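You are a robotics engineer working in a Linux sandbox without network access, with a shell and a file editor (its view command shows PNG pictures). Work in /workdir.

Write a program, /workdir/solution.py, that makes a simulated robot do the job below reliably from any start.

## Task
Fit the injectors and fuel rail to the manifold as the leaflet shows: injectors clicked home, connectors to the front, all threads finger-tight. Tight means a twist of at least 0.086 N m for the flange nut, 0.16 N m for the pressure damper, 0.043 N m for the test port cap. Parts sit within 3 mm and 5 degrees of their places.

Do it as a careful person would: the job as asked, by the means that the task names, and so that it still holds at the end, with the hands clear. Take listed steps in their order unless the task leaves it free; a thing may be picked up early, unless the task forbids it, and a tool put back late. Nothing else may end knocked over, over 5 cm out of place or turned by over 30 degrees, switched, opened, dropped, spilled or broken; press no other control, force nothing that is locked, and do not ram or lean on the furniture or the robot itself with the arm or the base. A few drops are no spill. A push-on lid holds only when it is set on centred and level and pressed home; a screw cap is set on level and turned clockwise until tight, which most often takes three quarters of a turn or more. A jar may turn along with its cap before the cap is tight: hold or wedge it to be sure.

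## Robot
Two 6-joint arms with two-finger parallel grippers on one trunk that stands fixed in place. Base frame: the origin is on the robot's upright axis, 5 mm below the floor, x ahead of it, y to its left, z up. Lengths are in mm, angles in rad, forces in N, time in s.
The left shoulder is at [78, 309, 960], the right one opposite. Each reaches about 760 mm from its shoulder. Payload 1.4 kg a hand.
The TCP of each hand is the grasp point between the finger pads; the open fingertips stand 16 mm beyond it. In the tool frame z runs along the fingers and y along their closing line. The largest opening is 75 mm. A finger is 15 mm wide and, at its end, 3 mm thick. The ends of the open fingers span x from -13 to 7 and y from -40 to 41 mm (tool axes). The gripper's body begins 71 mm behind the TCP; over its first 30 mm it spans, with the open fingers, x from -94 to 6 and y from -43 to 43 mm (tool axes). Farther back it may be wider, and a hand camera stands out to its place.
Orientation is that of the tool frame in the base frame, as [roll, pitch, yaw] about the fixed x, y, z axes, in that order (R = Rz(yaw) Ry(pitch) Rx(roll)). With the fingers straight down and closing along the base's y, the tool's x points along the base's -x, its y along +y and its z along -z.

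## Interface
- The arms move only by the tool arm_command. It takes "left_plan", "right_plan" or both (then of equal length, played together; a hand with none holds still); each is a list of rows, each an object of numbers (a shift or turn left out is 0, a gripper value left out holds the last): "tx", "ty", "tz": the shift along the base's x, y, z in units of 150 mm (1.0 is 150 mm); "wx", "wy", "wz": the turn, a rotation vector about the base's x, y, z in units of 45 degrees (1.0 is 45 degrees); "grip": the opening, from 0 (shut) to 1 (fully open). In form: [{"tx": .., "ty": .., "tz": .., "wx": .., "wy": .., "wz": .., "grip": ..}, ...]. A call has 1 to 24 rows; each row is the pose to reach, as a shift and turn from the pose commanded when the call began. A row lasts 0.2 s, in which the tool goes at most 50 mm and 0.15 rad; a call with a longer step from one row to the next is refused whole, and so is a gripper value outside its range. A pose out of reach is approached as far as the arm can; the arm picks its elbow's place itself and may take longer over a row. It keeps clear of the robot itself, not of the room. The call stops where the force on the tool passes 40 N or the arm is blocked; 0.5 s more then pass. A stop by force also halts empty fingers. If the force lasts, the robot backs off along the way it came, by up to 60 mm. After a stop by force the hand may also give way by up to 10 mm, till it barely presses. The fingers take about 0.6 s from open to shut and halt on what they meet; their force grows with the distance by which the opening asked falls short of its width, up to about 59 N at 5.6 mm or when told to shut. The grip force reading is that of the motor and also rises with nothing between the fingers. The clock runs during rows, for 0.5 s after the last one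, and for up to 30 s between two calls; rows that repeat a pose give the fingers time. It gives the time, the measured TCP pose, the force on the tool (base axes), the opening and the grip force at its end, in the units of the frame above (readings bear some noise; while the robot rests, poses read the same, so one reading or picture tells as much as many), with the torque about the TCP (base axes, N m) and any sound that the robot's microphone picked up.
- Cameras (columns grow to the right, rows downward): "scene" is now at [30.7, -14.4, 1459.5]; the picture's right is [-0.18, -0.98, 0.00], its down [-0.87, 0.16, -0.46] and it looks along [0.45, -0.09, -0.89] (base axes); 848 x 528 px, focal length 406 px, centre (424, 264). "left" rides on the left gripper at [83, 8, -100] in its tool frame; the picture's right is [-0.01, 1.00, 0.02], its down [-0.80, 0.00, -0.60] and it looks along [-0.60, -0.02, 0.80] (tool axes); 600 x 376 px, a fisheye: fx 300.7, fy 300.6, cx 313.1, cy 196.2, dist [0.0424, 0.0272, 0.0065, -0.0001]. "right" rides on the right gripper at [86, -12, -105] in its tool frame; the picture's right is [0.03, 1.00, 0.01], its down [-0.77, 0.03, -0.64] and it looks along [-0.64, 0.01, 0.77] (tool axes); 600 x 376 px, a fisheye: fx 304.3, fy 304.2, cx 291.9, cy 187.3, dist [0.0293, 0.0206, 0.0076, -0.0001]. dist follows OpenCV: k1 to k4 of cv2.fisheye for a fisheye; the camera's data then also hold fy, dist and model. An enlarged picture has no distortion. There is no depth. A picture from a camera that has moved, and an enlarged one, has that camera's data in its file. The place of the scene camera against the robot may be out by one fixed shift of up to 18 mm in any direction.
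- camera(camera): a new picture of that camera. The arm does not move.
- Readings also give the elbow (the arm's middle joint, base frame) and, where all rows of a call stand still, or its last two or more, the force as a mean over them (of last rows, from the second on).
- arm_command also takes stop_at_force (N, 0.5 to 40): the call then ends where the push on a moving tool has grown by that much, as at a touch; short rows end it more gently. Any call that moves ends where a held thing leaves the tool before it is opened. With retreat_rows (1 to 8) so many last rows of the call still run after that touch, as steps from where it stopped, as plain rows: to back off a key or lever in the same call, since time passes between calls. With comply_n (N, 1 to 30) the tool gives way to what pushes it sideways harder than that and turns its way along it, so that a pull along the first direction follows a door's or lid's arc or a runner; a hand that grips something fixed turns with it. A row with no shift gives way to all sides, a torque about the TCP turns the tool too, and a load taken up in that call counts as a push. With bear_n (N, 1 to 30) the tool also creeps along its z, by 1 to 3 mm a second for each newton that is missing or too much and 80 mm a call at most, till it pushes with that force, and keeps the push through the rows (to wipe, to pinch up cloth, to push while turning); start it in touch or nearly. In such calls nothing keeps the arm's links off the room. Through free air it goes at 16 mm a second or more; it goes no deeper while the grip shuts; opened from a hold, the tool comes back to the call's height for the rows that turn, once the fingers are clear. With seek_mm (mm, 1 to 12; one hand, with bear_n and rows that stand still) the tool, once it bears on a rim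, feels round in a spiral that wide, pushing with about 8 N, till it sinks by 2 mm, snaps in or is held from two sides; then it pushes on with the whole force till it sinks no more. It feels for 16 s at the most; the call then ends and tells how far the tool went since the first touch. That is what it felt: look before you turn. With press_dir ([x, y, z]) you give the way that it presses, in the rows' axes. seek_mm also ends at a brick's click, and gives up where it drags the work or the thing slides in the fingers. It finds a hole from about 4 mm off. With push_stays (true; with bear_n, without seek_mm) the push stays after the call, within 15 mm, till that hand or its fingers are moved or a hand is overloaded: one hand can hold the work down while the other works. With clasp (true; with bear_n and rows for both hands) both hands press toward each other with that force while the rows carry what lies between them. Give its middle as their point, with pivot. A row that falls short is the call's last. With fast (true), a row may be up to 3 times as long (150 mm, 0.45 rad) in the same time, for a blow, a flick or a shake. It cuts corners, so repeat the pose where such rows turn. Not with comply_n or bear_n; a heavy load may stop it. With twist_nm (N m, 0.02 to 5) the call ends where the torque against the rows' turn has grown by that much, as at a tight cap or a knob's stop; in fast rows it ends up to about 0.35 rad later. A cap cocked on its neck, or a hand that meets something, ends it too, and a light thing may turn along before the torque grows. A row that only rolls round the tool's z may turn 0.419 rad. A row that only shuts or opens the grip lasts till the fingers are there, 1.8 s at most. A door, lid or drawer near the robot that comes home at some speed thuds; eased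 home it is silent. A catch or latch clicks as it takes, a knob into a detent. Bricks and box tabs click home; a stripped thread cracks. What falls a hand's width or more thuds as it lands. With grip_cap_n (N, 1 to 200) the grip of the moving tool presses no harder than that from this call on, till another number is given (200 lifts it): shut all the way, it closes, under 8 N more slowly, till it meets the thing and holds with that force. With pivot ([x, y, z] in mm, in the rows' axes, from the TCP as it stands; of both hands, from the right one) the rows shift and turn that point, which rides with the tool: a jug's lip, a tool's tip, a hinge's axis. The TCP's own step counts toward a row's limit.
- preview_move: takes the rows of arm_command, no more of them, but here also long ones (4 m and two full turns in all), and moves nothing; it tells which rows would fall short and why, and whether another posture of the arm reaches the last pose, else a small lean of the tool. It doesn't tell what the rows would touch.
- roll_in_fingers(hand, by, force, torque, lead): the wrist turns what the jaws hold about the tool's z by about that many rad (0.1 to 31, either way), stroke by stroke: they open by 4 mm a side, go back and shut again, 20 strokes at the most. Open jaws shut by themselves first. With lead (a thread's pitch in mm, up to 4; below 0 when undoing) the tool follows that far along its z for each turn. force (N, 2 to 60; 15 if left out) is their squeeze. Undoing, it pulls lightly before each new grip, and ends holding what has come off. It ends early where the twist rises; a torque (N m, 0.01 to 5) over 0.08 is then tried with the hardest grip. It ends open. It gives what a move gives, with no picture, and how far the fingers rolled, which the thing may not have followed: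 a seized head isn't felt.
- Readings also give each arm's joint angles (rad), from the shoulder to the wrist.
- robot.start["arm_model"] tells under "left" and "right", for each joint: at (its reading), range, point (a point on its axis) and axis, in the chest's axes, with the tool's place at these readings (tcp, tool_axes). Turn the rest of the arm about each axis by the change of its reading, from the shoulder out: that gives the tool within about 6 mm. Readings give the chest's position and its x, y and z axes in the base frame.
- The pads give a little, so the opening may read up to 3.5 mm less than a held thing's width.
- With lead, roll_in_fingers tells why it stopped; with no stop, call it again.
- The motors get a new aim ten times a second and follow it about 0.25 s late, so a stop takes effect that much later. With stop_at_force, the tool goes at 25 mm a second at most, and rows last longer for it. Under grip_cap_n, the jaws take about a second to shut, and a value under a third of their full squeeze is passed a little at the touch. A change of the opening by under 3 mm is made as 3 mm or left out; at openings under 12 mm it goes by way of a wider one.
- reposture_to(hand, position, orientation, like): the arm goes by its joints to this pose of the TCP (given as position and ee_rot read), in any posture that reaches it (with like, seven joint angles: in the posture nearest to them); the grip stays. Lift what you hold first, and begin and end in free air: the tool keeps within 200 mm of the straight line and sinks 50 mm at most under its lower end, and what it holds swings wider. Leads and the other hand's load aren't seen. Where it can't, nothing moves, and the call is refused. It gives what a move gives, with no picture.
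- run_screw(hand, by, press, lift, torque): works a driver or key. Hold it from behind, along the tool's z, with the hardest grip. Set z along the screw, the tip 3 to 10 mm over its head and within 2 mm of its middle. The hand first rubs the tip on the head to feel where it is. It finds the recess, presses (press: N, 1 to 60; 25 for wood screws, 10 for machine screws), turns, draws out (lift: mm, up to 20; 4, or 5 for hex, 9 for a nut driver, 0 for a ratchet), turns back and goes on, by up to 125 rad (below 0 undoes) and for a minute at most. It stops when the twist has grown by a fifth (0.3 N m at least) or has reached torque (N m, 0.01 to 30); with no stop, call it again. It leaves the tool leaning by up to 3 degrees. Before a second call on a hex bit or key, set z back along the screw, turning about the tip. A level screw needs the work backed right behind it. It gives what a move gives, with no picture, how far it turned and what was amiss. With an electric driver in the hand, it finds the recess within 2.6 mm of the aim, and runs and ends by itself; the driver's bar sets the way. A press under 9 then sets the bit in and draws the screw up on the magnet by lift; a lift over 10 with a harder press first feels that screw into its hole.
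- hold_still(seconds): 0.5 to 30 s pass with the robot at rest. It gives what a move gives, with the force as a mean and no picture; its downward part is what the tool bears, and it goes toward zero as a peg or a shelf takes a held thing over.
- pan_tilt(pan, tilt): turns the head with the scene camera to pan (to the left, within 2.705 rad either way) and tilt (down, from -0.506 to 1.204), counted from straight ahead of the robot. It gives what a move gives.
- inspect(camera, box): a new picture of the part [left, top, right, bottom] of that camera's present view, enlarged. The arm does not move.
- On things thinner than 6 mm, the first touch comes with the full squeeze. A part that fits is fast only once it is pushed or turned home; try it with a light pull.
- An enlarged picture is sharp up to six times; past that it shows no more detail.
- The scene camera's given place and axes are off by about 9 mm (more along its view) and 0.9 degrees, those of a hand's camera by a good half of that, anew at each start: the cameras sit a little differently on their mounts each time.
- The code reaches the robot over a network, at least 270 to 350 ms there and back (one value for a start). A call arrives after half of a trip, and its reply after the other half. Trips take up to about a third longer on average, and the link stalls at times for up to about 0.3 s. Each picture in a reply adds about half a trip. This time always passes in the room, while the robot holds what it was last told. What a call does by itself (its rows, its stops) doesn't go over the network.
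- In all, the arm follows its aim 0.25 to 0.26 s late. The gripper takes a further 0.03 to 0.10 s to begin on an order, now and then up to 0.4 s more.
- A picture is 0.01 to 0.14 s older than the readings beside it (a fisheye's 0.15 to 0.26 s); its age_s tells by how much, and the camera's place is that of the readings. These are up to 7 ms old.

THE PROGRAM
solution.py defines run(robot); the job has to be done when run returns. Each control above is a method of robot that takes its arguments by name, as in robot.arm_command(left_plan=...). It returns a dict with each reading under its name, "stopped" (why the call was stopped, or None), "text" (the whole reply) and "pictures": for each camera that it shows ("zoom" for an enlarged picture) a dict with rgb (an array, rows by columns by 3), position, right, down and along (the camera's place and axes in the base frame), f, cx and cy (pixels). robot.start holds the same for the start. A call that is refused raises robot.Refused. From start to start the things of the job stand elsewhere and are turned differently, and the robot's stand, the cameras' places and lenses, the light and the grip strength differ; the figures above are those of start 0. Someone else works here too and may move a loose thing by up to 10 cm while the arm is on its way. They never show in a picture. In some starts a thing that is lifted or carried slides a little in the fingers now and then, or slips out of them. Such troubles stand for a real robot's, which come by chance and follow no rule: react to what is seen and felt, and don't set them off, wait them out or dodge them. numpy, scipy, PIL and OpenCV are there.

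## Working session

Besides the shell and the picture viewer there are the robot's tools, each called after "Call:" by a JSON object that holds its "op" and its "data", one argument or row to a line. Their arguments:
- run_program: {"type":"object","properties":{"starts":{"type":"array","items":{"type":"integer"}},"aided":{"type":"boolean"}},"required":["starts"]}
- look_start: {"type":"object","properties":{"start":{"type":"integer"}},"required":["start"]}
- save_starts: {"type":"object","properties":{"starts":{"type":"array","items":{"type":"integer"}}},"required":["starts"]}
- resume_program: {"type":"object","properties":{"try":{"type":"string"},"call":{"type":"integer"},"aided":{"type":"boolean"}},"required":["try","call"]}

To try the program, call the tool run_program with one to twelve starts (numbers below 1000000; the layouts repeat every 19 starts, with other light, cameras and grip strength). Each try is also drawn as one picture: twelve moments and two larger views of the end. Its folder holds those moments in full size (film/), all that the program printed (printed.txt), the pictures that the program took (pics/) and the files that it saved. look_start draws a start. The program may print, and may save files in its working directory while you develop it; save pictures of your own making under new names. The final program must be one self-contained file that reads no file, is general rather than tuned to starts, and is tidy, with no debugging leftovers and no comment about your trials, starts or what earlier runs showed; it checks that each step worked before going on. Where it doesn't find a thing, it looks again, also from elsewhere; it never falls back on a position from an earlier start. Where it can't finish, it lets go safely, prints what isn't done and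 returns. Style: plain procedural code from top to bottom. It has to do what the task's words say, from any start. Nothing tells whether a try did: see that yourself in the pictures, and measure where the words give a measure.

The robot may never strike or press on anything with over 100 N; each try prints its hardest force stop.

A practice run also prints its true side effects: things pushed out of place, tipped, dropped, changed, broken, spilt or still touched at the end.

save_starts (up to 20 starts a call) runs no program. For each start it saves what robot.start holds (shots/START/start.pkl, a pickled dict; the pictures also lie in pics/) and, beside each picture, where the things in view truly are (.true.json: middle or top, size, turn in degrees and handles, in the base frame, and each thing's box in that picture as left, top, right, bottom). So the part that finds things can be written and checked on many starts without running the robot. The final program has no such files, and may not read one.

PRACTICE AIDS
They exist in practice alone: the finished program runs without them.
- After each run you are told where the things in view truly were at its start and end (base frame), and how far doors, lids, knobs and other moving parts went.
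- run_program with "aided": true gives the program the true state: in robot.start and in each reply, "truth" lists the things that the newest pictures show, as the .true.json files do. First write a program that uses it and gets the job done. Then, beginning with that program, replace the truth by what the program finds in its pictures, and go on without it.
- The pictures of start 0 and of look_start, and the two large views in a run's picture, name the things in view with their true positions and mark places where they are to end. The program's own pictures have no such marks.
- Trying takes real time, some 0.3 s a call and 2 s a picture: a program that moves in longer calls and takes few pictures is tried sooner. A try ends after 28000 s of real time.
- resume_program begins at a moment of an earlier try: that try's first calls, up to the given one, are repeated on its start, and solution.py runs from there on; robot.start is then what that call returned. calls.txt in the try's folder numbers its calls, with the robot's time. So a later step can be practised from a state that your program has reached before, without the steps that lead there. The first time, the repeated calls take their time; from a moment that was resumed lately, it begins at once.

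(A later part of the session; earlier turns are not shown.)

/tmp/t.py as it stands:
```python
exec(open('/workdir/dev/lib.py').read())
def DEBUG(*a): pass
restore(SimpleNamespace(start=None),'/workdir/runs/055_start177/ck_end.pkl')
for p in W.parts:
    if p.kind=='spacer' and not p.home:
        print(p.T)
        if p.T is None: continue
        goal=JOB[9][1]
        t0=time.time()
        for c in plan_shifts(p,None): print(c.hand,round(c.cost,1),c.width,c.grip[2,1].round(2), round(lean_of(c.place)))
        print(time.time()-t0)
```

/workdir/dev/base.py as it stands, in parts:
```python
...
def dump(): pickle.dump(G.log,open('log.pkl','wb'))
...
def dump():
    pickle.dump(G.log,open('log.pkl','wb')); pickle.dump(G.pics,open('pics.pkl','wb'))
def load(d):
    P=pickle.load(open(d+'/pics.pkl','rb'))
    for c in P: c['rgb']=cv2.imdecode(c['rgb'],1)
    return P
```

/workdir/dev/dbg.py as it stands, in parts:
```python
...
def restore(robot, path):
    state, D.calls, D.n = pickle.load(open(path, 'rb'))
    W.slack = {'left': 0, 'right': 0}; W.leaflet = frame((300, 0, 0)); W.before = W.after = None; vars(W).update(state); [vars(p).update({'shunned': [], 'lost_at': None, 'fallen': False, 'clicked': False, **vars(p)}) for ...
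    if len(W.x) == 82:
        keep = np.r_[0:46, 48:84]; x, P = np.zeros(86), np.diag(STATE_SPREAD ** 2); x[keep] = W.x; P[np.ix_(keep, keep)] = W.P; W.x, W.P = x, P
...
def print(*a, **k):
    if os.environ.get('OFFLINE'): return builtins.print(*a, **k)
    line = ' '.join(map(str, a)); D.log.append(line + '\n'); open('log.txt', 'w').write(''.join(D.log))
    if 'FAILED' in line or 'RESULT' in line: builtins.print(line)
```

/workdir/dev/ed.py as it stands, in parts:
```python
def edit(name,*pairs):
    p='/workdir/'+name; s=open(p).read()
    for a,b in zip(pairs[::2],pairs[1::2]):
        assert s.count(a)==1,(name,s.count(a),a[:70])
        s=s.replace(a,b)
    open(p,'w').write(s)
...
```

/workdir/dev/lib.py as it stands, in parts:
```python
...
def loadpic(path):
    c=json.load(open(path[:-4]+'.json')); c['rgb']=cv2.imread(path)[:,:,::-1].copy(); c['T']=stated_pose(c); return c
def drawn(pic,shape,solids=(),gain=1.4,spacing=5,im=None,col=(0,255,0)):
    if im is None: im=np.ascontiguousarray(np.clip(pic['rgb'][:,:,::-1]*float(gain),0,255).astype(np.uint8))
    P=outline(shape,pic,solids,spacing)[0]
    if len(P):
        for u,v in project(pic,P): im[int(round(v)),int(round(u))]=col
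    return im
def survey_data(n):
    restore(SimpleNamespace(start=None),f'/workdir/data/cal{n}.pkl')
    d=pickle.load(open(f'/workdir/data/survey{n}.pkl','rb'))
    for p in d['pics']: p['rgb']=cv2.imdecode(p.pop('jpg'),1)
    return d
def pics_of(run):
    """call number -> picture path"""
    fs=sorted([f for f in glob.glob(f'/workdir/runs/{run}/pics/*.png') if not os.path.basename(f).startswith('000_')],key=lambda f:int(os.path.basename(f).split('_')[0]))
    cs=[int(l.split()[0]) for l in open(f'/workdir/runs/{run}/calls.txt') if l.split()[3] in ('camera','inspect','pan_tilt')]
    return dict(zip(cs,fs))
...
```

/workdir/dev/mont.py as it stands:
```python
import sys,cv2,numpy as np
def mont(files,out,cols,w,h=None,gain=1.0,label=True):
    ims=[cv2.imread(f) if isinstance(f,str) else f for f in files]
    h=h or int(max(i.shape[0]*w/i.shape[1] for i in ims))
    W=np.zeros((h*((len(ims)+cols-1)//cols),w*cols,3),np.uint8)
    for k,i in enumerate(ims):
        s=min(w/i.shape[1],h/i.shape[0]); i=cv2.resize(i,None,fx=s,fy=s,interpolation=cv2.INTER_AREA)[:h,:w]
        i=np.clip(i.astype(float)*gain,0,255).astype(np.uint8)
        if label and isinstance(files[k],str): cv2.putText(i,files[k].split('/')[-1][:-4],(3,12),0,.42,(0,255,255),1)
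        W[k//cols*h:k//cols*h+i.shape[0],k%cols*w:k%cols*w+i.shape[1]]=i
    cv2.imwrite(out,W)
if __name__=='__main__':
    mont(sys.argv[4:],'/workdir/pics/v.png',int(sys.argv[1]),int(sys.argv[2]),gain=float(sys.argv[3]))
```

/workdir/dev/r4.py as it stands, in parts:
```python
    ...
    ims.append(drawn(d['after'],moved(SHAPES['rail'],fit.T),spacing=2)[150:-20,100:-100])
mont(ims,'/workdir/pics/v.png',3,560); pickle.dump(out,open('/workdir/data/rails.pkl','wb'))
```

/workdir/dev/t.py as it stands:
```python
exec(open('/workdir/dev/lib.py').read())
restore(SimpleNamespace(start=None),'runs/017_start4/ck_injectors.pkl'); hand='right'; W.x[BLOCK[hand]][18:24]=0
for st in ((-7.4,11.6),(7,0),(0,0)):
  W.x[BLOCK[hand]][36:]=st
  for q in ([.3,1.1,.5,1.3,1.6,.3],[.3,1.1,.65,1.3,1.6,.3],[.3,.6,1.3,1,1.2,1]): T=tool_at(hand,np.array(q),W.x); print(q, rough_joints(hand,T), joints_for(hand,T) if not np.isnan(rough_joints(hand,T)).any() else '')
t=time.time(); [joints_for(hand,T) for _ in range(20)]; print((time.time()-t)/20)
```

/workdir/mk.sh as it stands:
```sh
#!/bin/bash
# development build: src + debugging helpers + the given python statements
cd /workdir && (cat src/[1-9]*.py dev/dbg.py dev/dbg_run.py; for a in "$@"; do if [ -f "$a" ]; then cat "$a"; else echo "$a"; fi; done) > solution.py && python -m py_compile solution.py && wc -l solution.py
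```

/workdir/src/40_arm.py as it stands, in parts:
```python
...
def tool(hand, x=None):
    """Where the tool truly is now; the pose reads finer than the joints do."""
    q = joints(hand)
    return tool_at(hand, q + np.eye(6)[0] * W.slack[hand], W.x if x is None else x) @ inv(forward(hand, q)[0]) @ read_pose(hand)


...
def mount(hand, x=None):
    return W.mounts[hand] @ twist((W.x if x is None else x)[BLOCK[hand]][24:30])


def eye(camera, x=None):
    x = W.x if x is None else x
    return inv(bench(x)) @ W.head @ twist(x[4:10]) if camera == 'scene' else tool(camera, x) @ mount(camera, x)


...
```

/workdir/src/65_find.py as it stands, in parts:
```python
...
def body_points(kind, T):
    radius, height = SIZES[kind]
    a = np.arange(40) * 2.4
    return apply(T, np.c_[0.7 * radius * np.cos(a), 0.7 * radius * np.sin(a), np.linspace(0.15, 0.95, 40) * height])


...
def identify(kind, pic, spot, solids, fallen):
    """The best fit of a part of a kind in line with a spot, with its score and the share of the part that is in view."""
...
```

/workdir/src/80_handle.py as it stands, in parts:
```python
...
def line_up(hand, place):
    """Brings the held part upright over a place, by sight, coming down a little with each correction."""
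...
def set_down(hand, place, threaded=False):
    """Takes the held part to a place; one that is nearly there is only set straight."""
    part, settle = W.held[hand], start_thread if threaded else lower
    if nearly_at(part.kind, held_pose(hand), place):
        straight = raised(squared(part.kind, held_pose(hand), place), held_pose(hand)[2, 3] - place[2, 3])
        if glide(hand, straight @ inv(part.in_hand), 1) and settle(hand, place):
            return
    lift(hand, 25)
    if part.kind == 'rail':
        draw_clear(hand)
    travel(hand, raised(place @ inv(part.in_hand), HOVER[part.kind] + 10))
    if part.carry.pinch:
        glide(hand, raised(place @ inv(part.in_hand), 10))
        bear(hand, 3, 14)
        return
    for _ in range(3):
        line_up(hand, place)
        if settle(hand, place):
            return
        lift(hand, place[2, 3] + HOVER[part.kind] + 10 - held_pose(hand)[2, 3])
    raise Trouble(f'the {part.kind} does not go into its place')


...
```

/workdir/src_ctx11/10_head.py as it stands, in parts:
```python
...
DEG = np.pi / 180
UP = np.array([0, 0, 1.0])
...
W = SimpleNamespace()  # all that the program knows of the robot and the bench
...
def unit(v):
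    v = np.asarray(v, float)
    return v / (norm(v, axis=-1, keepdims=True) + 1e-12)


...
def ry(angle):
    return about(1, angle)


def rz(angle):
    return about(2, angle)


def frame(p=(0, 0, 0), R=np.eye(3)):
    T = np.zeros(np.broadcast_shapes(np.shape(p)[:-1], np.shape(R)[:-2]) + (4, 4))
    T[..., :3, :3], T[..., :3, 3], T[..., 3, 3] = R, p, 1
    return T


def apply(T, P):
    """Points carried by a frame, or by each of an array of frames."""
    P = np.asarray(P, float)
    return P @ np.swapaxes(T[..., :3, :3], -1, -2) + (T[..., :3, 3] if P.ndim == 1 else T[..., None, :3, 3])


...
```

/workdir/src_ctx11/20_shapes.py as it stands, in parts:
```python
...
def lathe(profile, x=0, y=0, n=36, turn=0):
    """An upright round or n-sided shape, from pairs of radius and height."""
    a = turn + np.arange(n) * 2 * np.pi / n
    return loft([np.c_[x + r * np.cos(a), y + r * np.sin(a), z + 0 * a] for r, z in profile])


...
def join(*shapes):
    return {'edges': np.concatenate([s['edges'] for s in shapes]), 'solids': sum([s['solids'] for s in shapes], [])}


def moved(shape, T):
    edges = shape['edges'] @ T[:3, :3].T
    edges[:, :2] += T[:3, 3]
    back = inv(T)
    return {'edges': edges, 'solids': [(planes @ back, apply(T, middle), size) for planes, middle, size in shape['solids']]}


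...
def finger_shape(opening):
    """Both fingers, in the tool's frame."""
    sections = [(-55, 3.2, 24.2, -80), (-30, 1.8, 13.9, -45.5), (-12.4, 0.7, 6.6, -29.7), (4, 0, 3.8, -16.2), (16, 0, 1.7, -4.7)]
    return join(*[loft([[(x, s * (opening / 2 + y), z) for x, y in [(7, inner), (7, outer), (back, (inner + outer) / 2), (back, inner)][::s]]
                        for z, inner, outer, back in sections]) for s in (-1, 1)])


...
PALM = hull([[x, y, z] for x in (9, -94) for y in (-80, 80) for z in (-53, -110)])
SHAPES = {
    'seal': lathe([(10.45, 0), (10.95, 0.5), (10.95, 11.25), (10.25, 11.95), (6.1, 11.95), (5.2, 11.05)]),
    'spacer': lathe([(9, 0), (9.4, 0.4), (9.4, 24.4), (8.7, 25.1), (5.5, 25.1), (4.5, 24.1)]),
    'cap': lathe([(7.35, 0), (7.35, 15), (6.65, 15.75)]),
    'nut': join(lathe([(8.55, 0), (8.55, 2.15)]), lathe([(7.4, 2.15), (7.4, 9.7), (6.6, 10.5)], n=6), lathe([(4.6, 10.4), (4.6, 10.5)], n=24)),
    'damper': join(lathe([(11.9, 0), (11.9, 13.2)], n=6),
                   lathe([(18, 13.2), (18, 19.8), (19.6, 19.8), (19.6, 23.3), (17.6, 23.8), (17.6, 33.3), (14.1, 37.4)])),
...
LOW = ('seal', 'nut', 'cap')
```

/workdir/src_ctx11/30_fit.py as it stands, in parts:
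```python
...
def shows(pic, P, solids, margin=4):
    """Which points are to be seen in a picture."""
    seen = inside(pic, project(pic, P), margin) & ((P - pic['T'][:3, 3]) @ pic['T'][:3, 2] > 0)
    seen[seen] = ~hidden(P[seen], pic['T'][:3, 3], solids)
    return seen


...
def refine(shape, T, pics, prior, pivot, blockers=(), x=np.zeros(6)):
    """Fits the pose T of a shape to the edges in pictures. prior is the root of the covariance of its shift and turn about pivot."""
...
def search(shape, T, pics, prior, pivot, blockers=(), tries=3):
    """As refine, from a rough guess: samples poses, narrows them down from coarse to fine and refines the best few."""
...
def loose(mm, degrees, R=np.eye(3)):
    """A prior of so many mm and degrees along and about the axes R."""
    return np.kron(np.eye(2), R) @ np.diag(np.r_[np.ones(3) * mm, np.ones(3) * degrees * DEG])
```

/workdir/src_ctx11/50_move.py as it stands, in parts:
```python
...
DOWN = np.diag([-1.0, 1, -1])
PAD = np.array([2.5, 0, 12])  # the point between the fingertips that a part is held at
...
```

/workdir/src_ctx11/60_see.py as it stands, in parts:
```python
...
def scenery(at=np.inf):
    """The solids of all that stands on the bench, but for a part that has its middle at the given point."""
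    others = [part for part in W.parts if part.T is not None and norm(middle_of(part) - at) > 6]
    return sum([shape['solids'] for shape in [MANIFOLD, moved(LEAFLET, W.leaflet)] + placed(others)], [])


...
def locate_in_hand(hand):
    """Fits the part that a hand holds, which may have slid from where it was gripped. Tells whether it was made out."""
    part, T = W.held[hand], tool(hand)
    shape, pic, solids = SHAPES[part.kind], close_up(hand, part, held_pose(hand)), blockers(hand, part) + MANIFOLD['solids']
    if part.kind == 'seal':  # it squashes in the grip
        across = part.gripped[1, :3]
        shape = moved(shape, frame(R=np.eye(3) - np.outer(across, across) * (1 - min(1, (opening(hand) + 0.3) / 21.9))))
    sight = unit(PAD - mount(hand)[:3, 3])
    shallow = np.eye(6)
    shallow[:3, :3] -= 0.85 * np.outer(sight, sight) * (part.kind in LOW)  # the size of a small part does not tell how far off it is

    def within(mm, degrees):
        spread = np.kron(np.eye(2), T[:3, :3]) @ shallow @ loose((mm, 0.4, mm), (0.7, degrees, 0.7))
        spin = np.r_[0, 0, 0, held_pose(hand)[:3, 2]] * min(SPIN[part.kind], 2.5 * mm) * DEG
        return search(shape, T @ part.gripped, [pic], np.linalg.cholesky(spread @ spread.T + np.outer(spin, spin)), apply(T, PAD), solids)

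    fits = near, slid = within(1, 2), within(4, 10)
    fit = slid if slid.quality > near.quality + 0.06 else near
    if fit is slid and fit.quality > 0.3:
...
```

```bash
cd /workdir && cat > dev/u3.py <<'EOF'
exec(open('/workdir/dev/lib.py').read())
import re
def DEBUG(*a): pass
def vec(s): return np.array([float(v) for v in s.split()])
KIND=sys.argv[1]; out=[]
for f in sorted(sum([glob.glob(f'/workdir/runs/{p}*/log.txt') for p in ('052','053','054','056')],[])):
    run=f.split('/')[3]; L=open(f).read().split('\n'); ps=pics_of(run)
    if not os.path.exists(f'/workdir/runs/{run}/ck_00.pkl'): continue
    restore(SimpleNamespace(start=None),f'/workdir/runs/{run}/ck_end.pkl')
    for i,l in enumerate(L):
        m=re.search(r'PLAN (\w+) .*-> \[(.*?)\] (\w+) .*tilts (\d+) (\d+) az (\S+) (\S+)',l)
        if m: plan=m; first=True; b=None
        m=re.search(r'\[(\d+)\] held',l)
        if m: call=int(m[1]); on=re.search(r'o(\d+)',l)[1]
        if ' bear 4' in l and 'part [' in l and b is None: b=vec(re.search(r'part \[(.*?)\]',l)[1]); pad=vec(re.search(r'pad \[(.*?)\]',l)[1]); w=float(re.search(r' w (\S+)',l)[1])
        if 'first stroke' in l: z0=vec(re.search(r'pad \[(.*?)\]',l)[1])[2]
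        if ' bear -3' in l and first and plan[1]==KIND:
            first=False; up=vec(re.search(r'pad \[(.*?)\]',l)[1])[2]-z0; hand=plan[3]
            R=rz(float(plan[7])*DEG)@ry(-float(plan[5])*DEG)@DOWN; Tt=frame(pad-R@PAD,R)
            pic=loadpic(ps[call]); pic['T']=mount(hand); W.reading[hand+'_gripper_width']=w
            ih=inv(Tt)@frame(b,rz(float(plan[7])*DEG)); solids=finger_shape(w)['solids']+[PALM]
            fit=search(SHAPES[KIND],ih,[pic],loose((3,.7,3),(1,3,1))+np.outer(*[np.r_[0,0,0,ih[:3,2]]]*2)*.1*(KIND=='nut'),PAD,solids)
            s=unit(PAD-mount(hand)[:3,3]); d=s@(apply(fit.T,UP*5)-apply(ih,UP*5))
            sd=np.sqrt(s@fit.spread[:3,:3]@s)
            out.append((d,up<2.5,run,call,on,plan[5],fit.quality,sd,hand,s@(apply(ih,UP*5)-PAD)))
            cv2.imwrite(f'/tmp/h_{run}_{call}.jpg',drawn(pic,moved(SHAPES[KIND],fit.T),solids,spacing=4))
pickle.dump(out,open(f'/tmp/u3_{KIND}.pkl','wb'))
print(KIND,' '.join(f"{o[0]:.1f}{'' if o[1] else '*'}(t{o[5]})" for o in sorted(out)))
print(np.median([o[7] for o in out]),np.corrcoef([o[0] for o in out],[o[9] for o in out])[0,1],np.std([o[0] for o in out]),np.std([o[0]+o[9] for o in out]),np.std([o[9] for o in out]))
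for o in out:
    if not o[1]: print(o)
EOF
python dev/u3.py nut > /tmp/r0.txt 2>&1 & python dev/u3.py cap > /tmp/r1.txt 2>&1; wait; cat /tmp/r0.txt /tmp/r1.txt | sed 's/np.float64//g' | cut -c1-900
```

```text
nut -5.1(t40) -3.3(t36) -2.9(t48) -2.5(t40) -1.5(t36) -1.1(t36) -0.9(t44) -0.9(t8) -0.7(t8) -0.7(t32) -0.7(t20) -0.4(t44) -0.3(t40) -0.2(t0) -0.1(t0) -0.1(t36) -0.1(t8) -0.0(t8) -0.0(t8) -0.0*(t52) 0.0(t20) 0.0(t28) 0.1(t36) 0.2(t40) 0.2(t32) 0.3(t8) 0.3(t24) 0.3(t28) 0.3(t40) 0.4(t48) 0.4(t8) 0.4(t40) 0.4(t36) 0.4(t24) 0.5(t32) 0.5(t20) 0.5(t32) 0.7(t36) 0.7(t8) 0.8(t8) 0.8(t20) 1.0(t20) 1.1(t20) 1.4(t40) 1.4(t52) 1.8(t24) 2.3(t24) 2.6(t52) 2.8*(t52) 3.1(t52) 3.3(t52) 3.5*(t48) 3.6*(t48) 3.7(t48) 4.9(t52) 5.6*(t48)
0.46178112933619453 -0.2696675826839295 1.853558538348954 1.9173584864251463 1.2001510011587542
((5.6062178058898064), np.False_, '052_start120', 756, '112', '48', (0.5599801186212922), (0.5999244202725249), 'right', (0.10021406504643694))
((3.459231803102856), np.False_, '052_start133', 852, '147', '48', (0.5385335030291766), (0.5925655395725797), 'left', (0.2008939905058756))
((2.782867253692285), np.False_, '053_start168', 505, '88', '52', (0.4626142855408059), (0.6227636209271648), 'left', (-0.5745027065550691))
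((-0.017633124490471396), np.False_, '056_start206', 616, '93', '52', (0.5036266536742785), (0.5793035591752792), 'left', (-1.1202699349260534))
((3.639042364738753), np.False_, '056_start209', 651, '115', '48', (0.4846676138250938), (0.6408910374887535), 'left', (0.8458872897165344))
cap -2.2(t32) -1.9(t64) -1.0*(t32) -0.7(t40) -0.6(t32) -0.5(t8) -0.5(t28) -0.5(t24) -0.4*(t32) -0.4(t8) -0.4*(t32) -0.3(t8) -0.2*(t32) -0.1(t44) -0.1(t16) 0.0(t32) 0.3*(t32) 0.4(t20) 0.5(t24) 0.5(t20) 0.5(t8) 0.6(t24) 0.6(t20) 0.8*(t48) 0.9(t24) 1.1(t44) 1.3(t28) 1.4(t28)
0.5310021690147138 0.24656604780357905 0.8421037492553891 1.7638037354730813 1.3560079815600707
((-0.39406129448495675), np.False_, '052_start114', 1042, '148', '32', (0.6289462310142929), (0.5487387557305736), 'left', (2.9908088979010117))
((-1.0417710356135235), np.False_, '052_start114', 1177, '169', '32', (0.6365799995219258), (0.5390753161451343), 'left', (2.5051404928499594))
((-0.3567682004028979), np.False_, '052_start114', 1254, '183', '32', (0.6429718537196358), (0.5321372638157097), 'left', (2.563383303654312))
((-0.21132000406396834), np.False_, '052_start114', 1332, '196', '32', (0.6346227855574513), (0.5431501315709906), 'left', (2.5509757722010504))
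((0.34364145542631364), np.False_, '052_start114', 1405, '208', '32', (0.6776333264178258), (0.5402519276521248), 'left', (2.5029553771350392))
((0.820245986749404), np.False_, '053_start160', 993, '146', '48', (0.6857450399934765), (0.5298670742137179), 'right', (0.1957315768172201))
```

```bash
cd /workdir && python - <<'EOF'
import pickle,cv2,numpy as np
o=sorted(pickle.load(open('/tmp/u3_nut.pkl','rb')))
ims=[]
for e in o[:4]+o[-8:]:
    im=cv2.imread(f'/tmp/h_{e[2]}_{e[3]}.jpg'); h,w=im.shape[:2]; r=int(h*.2); im=cv2.resize(im[h//2-r:h//2+r,w//2-r:w//2+r],(320,320),interpolation=cv2.INTER_CUBIC)
    cv2.putText(im,f'{e[2][9:]} {e[0]:.1f} {"ok" if e[1] else "FAIL"} t{e[5]}',(3,20),0,.6,(0,255,255),2); ims.append(im)
cv2.imwrite('/workdir/pics/v.png',np.vstack([np.hstack(ims[k:k+4]) for k in (0,4,8)]))
EOF
```

```text
(no output)
```

View /workdir/pics/v.png

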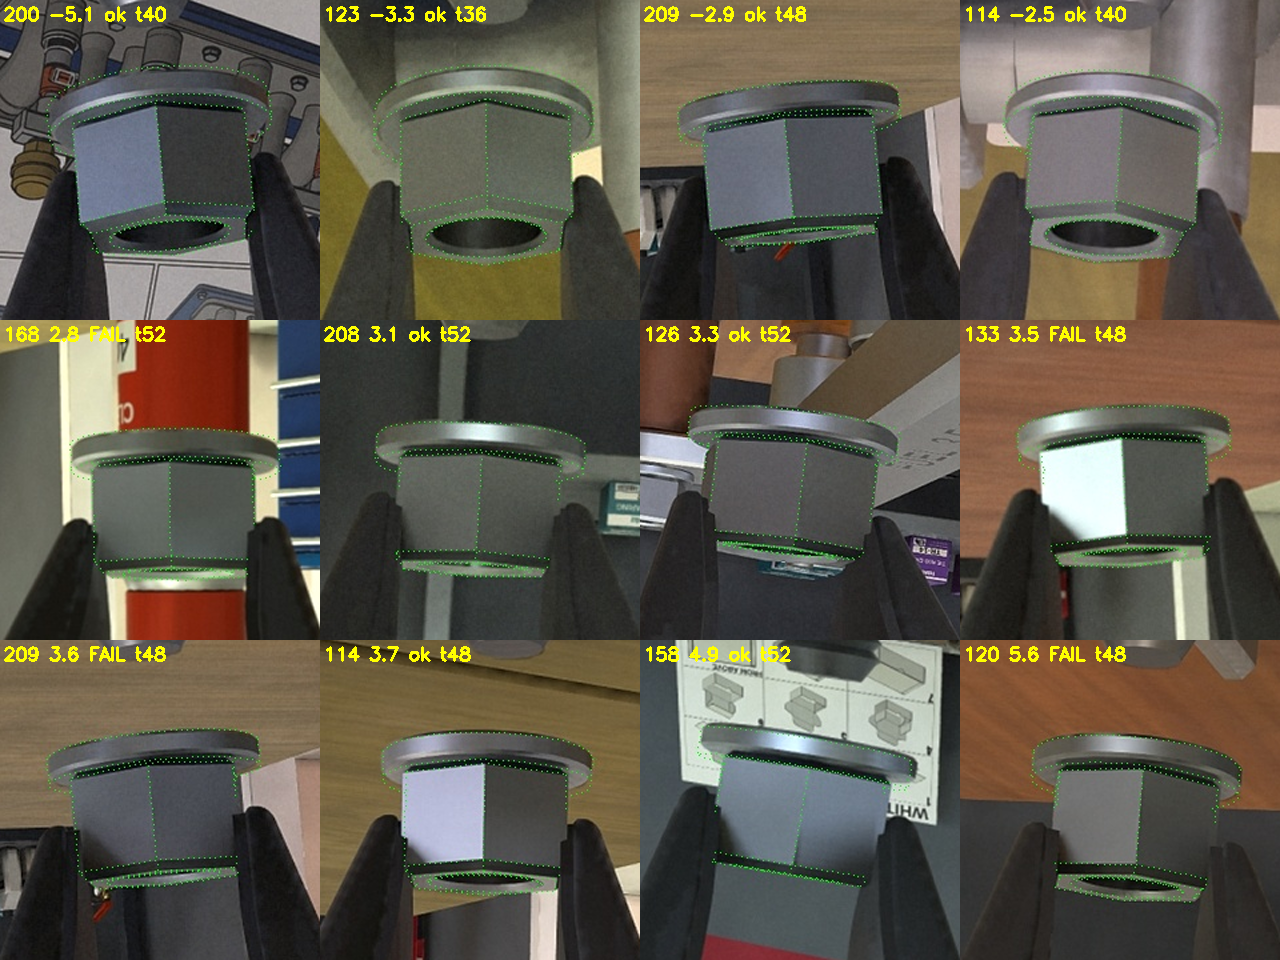

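```bash
cd /workdir && sed -n 11,30p src/20_shapes.py && sed -i 's/^            cv2.imwrite(f.\/tmp\/h_/            DATA.append((ps[call],mount(hand),ih,w,fit.T,out[-1]))\n&/; s/^KIND=sys.argv\[1\]; out=\[\]/&; DATA=[]/' dev/u3.py && echo "pickle.dump(DATA,open(f'/workdir/data/inhand_{KIND}.pkl','wb'))" >> dev/u3.py && python dev/u3.py nut >/dev/null && cat > dev/u4.py <<'EOF'
exec(open('/workdir/dev/lib.py').read())
DATA=pickle.load(open('/workdir/data/inhand_nut.pkl','rb'))
def nut(p):
    fr,fh,r,c,z1,z2,h,hr=p
    return join(lathe([(fr,0),(fr,fh)]),lathe([(r-c,fh),(r,z1),(r,z2),(r-c,h)],n=6),lathe([(hr,h-.1),(hr,h)],n=24))
items=[]
for path,M,ih,w,T,o in DATA:
    pic=loadpic(path); pic['T']=M; items.append([pic,ih,finger_shape(w)['solids']+[PALM],T,o])
p=np.array([8.5,1.6,7.5,.8,2.4,9.7,10.5,4.1]); sh=nut(p)
def prior(ih): return loose((3,.7,3),(1,3,1))+np.outer(*[np.r_[0,0,0,ih[:3,2]]]*2)*.1
for it in items: it[3]=search(sh,it[1],[it[0]],prior(it[1]),PAD,it[2]).T
def score(p,keep=False):
    sh=nut(p); q=[]
    for it in items[::1 if keep else 2]:
        f=refine(sh,it[3],[it[0]],prior(it[1]),PAD,it[2]); q.append(f.quality)
        if keep: it[3]=f.T
    return np.mean(q)
for step in (.2,.1,.05):
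    best=score(p)
    for k in (7,1,4,5,6,3,0):
        for s in (1,-1):
            moved_=False
            while True:
                q=p.copy(); q[k]+=s*step; v=score(q)
                if v>best: best,p,moved_=v,q,True
                else: break
            if moved_: break
    print(step,best,p,score(p,True),flush=True)
sh=nut(p); out=[]
for pic,ih,solids,T,o in items:
    f=search(sh,ih,[pic],prior(ih),PAD,solids); s=unit(PAD-pic['T'][:3,3]); out.append((s@(apply(f.T,UP*5)-apply(ih,UP*5)),*o[1:6],f.quality))
    cv2.imwrite(f'/tmp/h_{o[2]}_{o[3]}.jpg',drawn(pic,moved(sh,f.T),solids,spacing=4))
print(' '.join(f"{o[0]:.1f}{'' if o[1] else '*'}(t{o[5]})" for o in sorted(out))); pickle.dump(out,open('/tmp/u3_nut.pkl','wb'))
EOF
timeout 570 python dev/u4.py
```

```text
def loft(rings, seen=True):
    """The shape through a stack of rings. An edge is its two ends and the normals of its two faces."""
    rings = np.array(rings, float)
    r = np.concatenate([rings[:1] * 0 + rings[0].mean(0), rings, rings[:1] * 0 + rings[-1].mean(0)])
    after = np.roll(r, -1, 1)
    face = unit(np.cross(after[1:] - r[:-1], r[1:] - after[:-1]))
    around = np.stack([r[1:-1], after[1:-1], face[:-1], face[1:]], 2)
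    along = np.stack([r[1:-2], r[2:-1], np.roll(face, 1, 1)[1:-1], face[1:-1]], 2)
    edges = np.concatenate([around.reshape(-1, 4, 3), along.reshape(-1, 4, 3)])
    few = rings[:, ::max(1, rings.shape[1] // 12)]
    solids = [hull(few[k:k + 2]) for k in range(len(rings) - 1) if norm(rings[k + 1].mean(0) - rings[k].mean(0)) > 1.2]
    return {'edges': edges if seen else edges[:0], 'solids': solids}


def lathe(profile, x=0, y=0, n=36, turn=0):
    """An upright round or n-sided shape, from pairs of radius and height."""
    a = turn + np.arange(n) * 2 * np.pi / n
    return loft([np.c_[x + r * np.cos(a), y + r * np.sin(a), z + 0 * a] for r, z in profile])


0.2 0.6416019270441533 [ 8.3  1.8  7.5  0.8  2.4  9.7 10.5  4.7] 0.6463640405435217
0.1 0.6475321987077528 [ 8.3  1.8  7.5  0.8  2.4  9.7 10.5  4.8] 0.651517377077198
0.05 0.6531761371982977 [ 8.25  1.8   7.5   0.8   2.4   9.75 10.5   4.75] 0.6577611901744473
-3.3(t40) -3.0(t48) -2.7(t36) -2.0(t40) -1.3(t20) -1.2(t8) -1.1(t32) -1.0(t48) -1.0(t8) -0.8(t36) -0.6(t20) -0.6(t8) -0.5(t8) -0.4(t8) -0.3(t24) -0.3(t36) -0.3(t24) -0.2(t20) -0.1(t0) -0.1(t0) -0.0(t8) -0.0(t36) 0.0(t20) 0.2(t8) 0.2(t20) 0.3(t8) 0.3(t52) 0.3(t28) 0.4(t28) 0.4(t8) 0.4(t32) 0.4(t36) 0.5(t20) 0.6(t32) 0.6(t36) 0.9(t36) 0.9(t32) 0.9(t40) 1.1(t44) 1.2(t24) 1.3(t40) 1.3(t48) 1.4(t24) 1.5(t40) 1.6(t44) 1.6(t52) 1.8(t40) 2.0(t40) 2.3*(t48) 2.4(t52) 2.5(t52) 2.6(t52) 2.9*(t52) 3.2*(t48) 3.2*(t48) 3.5*(t52)
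```

```bash
cd /workdir && cat > dev/u5.py <<'EOF'
import pickle,cv2,numpy as np,sys
o=sorted(pickle.load(open(f'/tmp/u3_{sys.argv[1]}.pkl','rb')))
ims=[]
for e in o[:2]+o[len(o)//3:len(o)//3+3]+o[-3:]:
    im=cv2.imread(f'/tmp/h_{e[2]}_{e[3]}.jpg'); h,w=im.shape[:2]; r=int(h*.2); im=cv2.resize(im[h//2-r:h//2+r,w//2-r:w//2+r],(320,320),interpolation=cv2.INTER_CUBIC)
    cv2.putText(im,f'{e[2][9:]} {e[0]:.1f} {"ok" if e[1] else "FAIL"} t{e[5]}',(3,20),0,.6,(0,255,255),2); ims.append(im)
cv2.imwrite('/workdir/pics/v.png',np.vstack([np.hstack(ims[k:k+4]) for k in (0,4)]))
EOF
python dev/u5.py nut
```

```text
(no output)
```

View /workdir/pics/v.png

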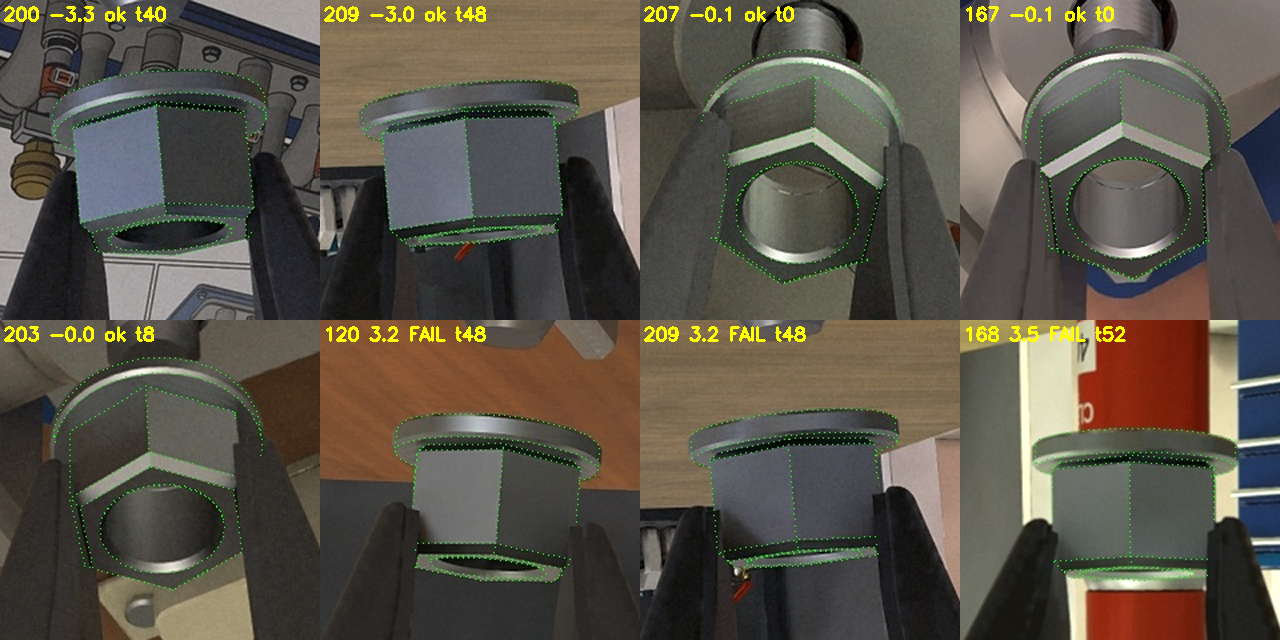

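```bash
cd /workdir && python - <<'EOF'
s=open('/workdir/dev/u4.py').read()
a=s.index('p=np.array(['); b=s.index('sh=nut(p); out=[]')
s=s[:a]+'''def prior(ih): return loose((3,.7,3),(1,3,1))+np.outer(*[np.r_[0,0,0,ih[:3,2]]]*2)*.1
HEX=lathe([(6.7,1.8),(7.5,2.4),(7.5,9.75),(6.7,10.5)],n=6); HOLE=lathe([(4.75,10.4),(4.75,10.5)],n=24)
for fl in eval(sys.argv[1]):
  sh=join(lathe(fl),HEX,HOLE); out=[]
  for pic,ih,solids,T,o in items:
    f=search(sh,ih,[pic],prior(ih),PAD,solids); s=unit(PAD-pic['T'][:3,3]); out.append((s@(apply(f.T,UP*5)-apply(ih,UP*5)),*o[1:6],f.quality))
  lo=[o[0] for o in out if int(o[5])<=32]
  print(fl,np.mean([o[-1] for o in out]).round(3),np.mean(lo).round(2),np.std(lo).round(2),' '.join(f"{o[0]:.1f}{'' if o[1] else '*'}" for o in sorted(out) if int(o[5])>32))
'''
open('/tmp/t.py','w').write(s)
EOF
python /tmp/t.py "[[(8.25,0),(8.25,1.8)],[(8.2,0),(8.5,.3),(8.5,1.5),(8.2,1.8)]]" > /tmp/r0.txt & python /tmp/t.py "[[(8.45,0.15),(8.45,1.65)],[(8.5,.3),(8.5,1.5),(8.1,1.9)]]" > /tmp/r1.txt; wait; cat /tmp/r0.txt /tmp/r1.txt
```

```text
[(8.25, 0), (8.25, 1.8)] 0.659 -0.03 0.67 -3.3 -3.0 -2.7 -2.0 -1.0 -0.8 -0.3 -0.0 0.3 0.4 0.6 0.9 0.9 1.1 1.3 1.3 1.5 1.6 1.6 1.8 2.0 2.3* 2.4 2.5 2.6 2.9* 3.2* 3.2* 3.5*
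[(8.2, 0), (8.5, 0.3), (8.5, 1.5), (8.2, 1.8)] 0.68 -0.36 0.63 -3.6 -3.1 -3.0 -2.1 -1.2 -1.0 -0.7 -0.2 0.0 0.3 0.4 0.6 0.6 0.9 1.1 1.1 1.2 1.3 1.3 1.7 1.8 1.8 2.1* 2.2 2.2 2.8* 3.0* 3.1* 3.4*
[(8.45, 0.15), (8.45, 1.65)] 0.608 -0.71 0.64 -3.8 -3.6 -3.4 -2.6 -1.7 -1.3 -1.0 -0.7 -0.2 -0.2 -0.2 0.1 0.4 0.4 0.5 0.8 0.9 1.0 1.0 1.3 1.4 1.6 1.8 1.9* 1.9 2.5* 2.5* 2.6* 2.7*
[(8.5, 0.3), (8.5, 1.5), (8.1, 1.9)] 0.655 -0.75 0.61 -3.9 -3.3 -3.2 -2.4 -1.7 -1.4 -1.2 -0.5 -0.4 0.0 0.2 0.2 0.3 0.7 0.8 0.9 1.0 1.0 1.1 1.4 1.4 1.6 1.8* 1.9 2.0 2.5* 2.7* 2.9* 3.1*
```

```bash
cd /workdir && cat > /tmp/e.py <<'EOF'
exec(open('/workdir/dev/ed.py').read())
edit('src/20_shapes.py',
"""    'nut': join(lathe([(8.55, 0), (8.55, 2.15)]), lathe([(7.4, 2.15), (7.4, 9.7), (6.6, 10.5)], n=6), lathe([(4.6, 10.4), (4.6, 10.5)], n=24)),
""","""    'nut': join(lathe([(8.3, 0), (8.3, 1.8)]), lathe([(6.7, 1.8), (7.5, 2.4), (7.5, 9.75), (6.7, 10.5)], n=6),
                lathe([(4.75, 10.4), (4.75, 10.5)], n=24)),
""")
edit('src/60_see.py',
'''    sight = unit(PAD - mount(hand)[:3, 3])
    shallow = np.eye(6)
    shallow[:3, :3] -= 0.85 * np.outer(sight, sight) * (part.kind in LOW)  # the size of a small part does not tell how far off it is
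''','''    sight = np.r_[unit(PAD - mount(hand)[:3, 3]), 0, 0, 0]
    depth = np.eye(6) + {'seal': -0.85, 'nut': 1, 'cap': 0.3}.get(part.kind, 0) * np.outer(sight, sight)  # how far its size tells its distance
''',
'@ shallow @','@ depth @')
edit('src/80_handle.py',
'''    for _ in range(3):
        line_up(hand, place)
''','''    for ahead in (0, -1.8, 1.8):  # the aim is least sure along the camera's line of sight
        line_up(hand, frame(ahead * np.cross(tool(hand)[:3, 1], UP)) @ place)
''')
EOF
python /tmp/e.py; grep -n "LOW" src/*.py | cut -c1-120; cat > /tmp/t.py <<'EOF'
exec(open('/workdir/dev/lib.py').read())
def DEBUG(*a): pass
NEW=SHAPES['nut']; OLD=join(lathe([(8.55, 0), (8.55, 2.15)]), lathe([(7.4, 2.15), (7.4, 9.7), (6.6, 10.5)], n=6), lathe([(4.6, 10.4), (4.6, 10.5)], n=24))
R=[]
for n in range(19):
    d=survey_data(n); nuts=[p.T[:3,3] for p in W.parts if p.kind=='nut']; W.parts=[p for p in W.parts if p.kind!='nut']
    for pic in d['pics']:
        for c in nuts:
            if shows(pic,body_points('nut',frame(c)),scenery(),20).mean()>.9:
                r=[]
                for sh in (OLD,NEW):
                    SHAPES['nut']=sh; r.append(identify('nut',pic,c+UP*8,scenery(),False).score)
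                R.append(r)
R=np.array(R); R=R[R.max(1)>.35]; print(len(R),R.mean(0),np.percentile(R,[5,20,50],axis=0).T,np.percentile(R[:,1]-R[:,0],[0,5,50,95]))
EOF
python /tmp/t.py
```

```text
src/20_shapes.py:137:LOW = ('seal', 'nut', 'cap')
src/80_handle.py:90:    if there and part.kind in LOW and on_bench(part) and not carry.pinch and room_for(hand, hand_poi
99 [0.48 0.48] [[0.32 0.38 0.51]
 [0.33 0.39 0.48]] [-0.09 -0.06 -0.01  0.05]
```

```bash
cd /workdir && ./mk.sh "DEADLINE=6000"
```

```text
2305 solution.py
```

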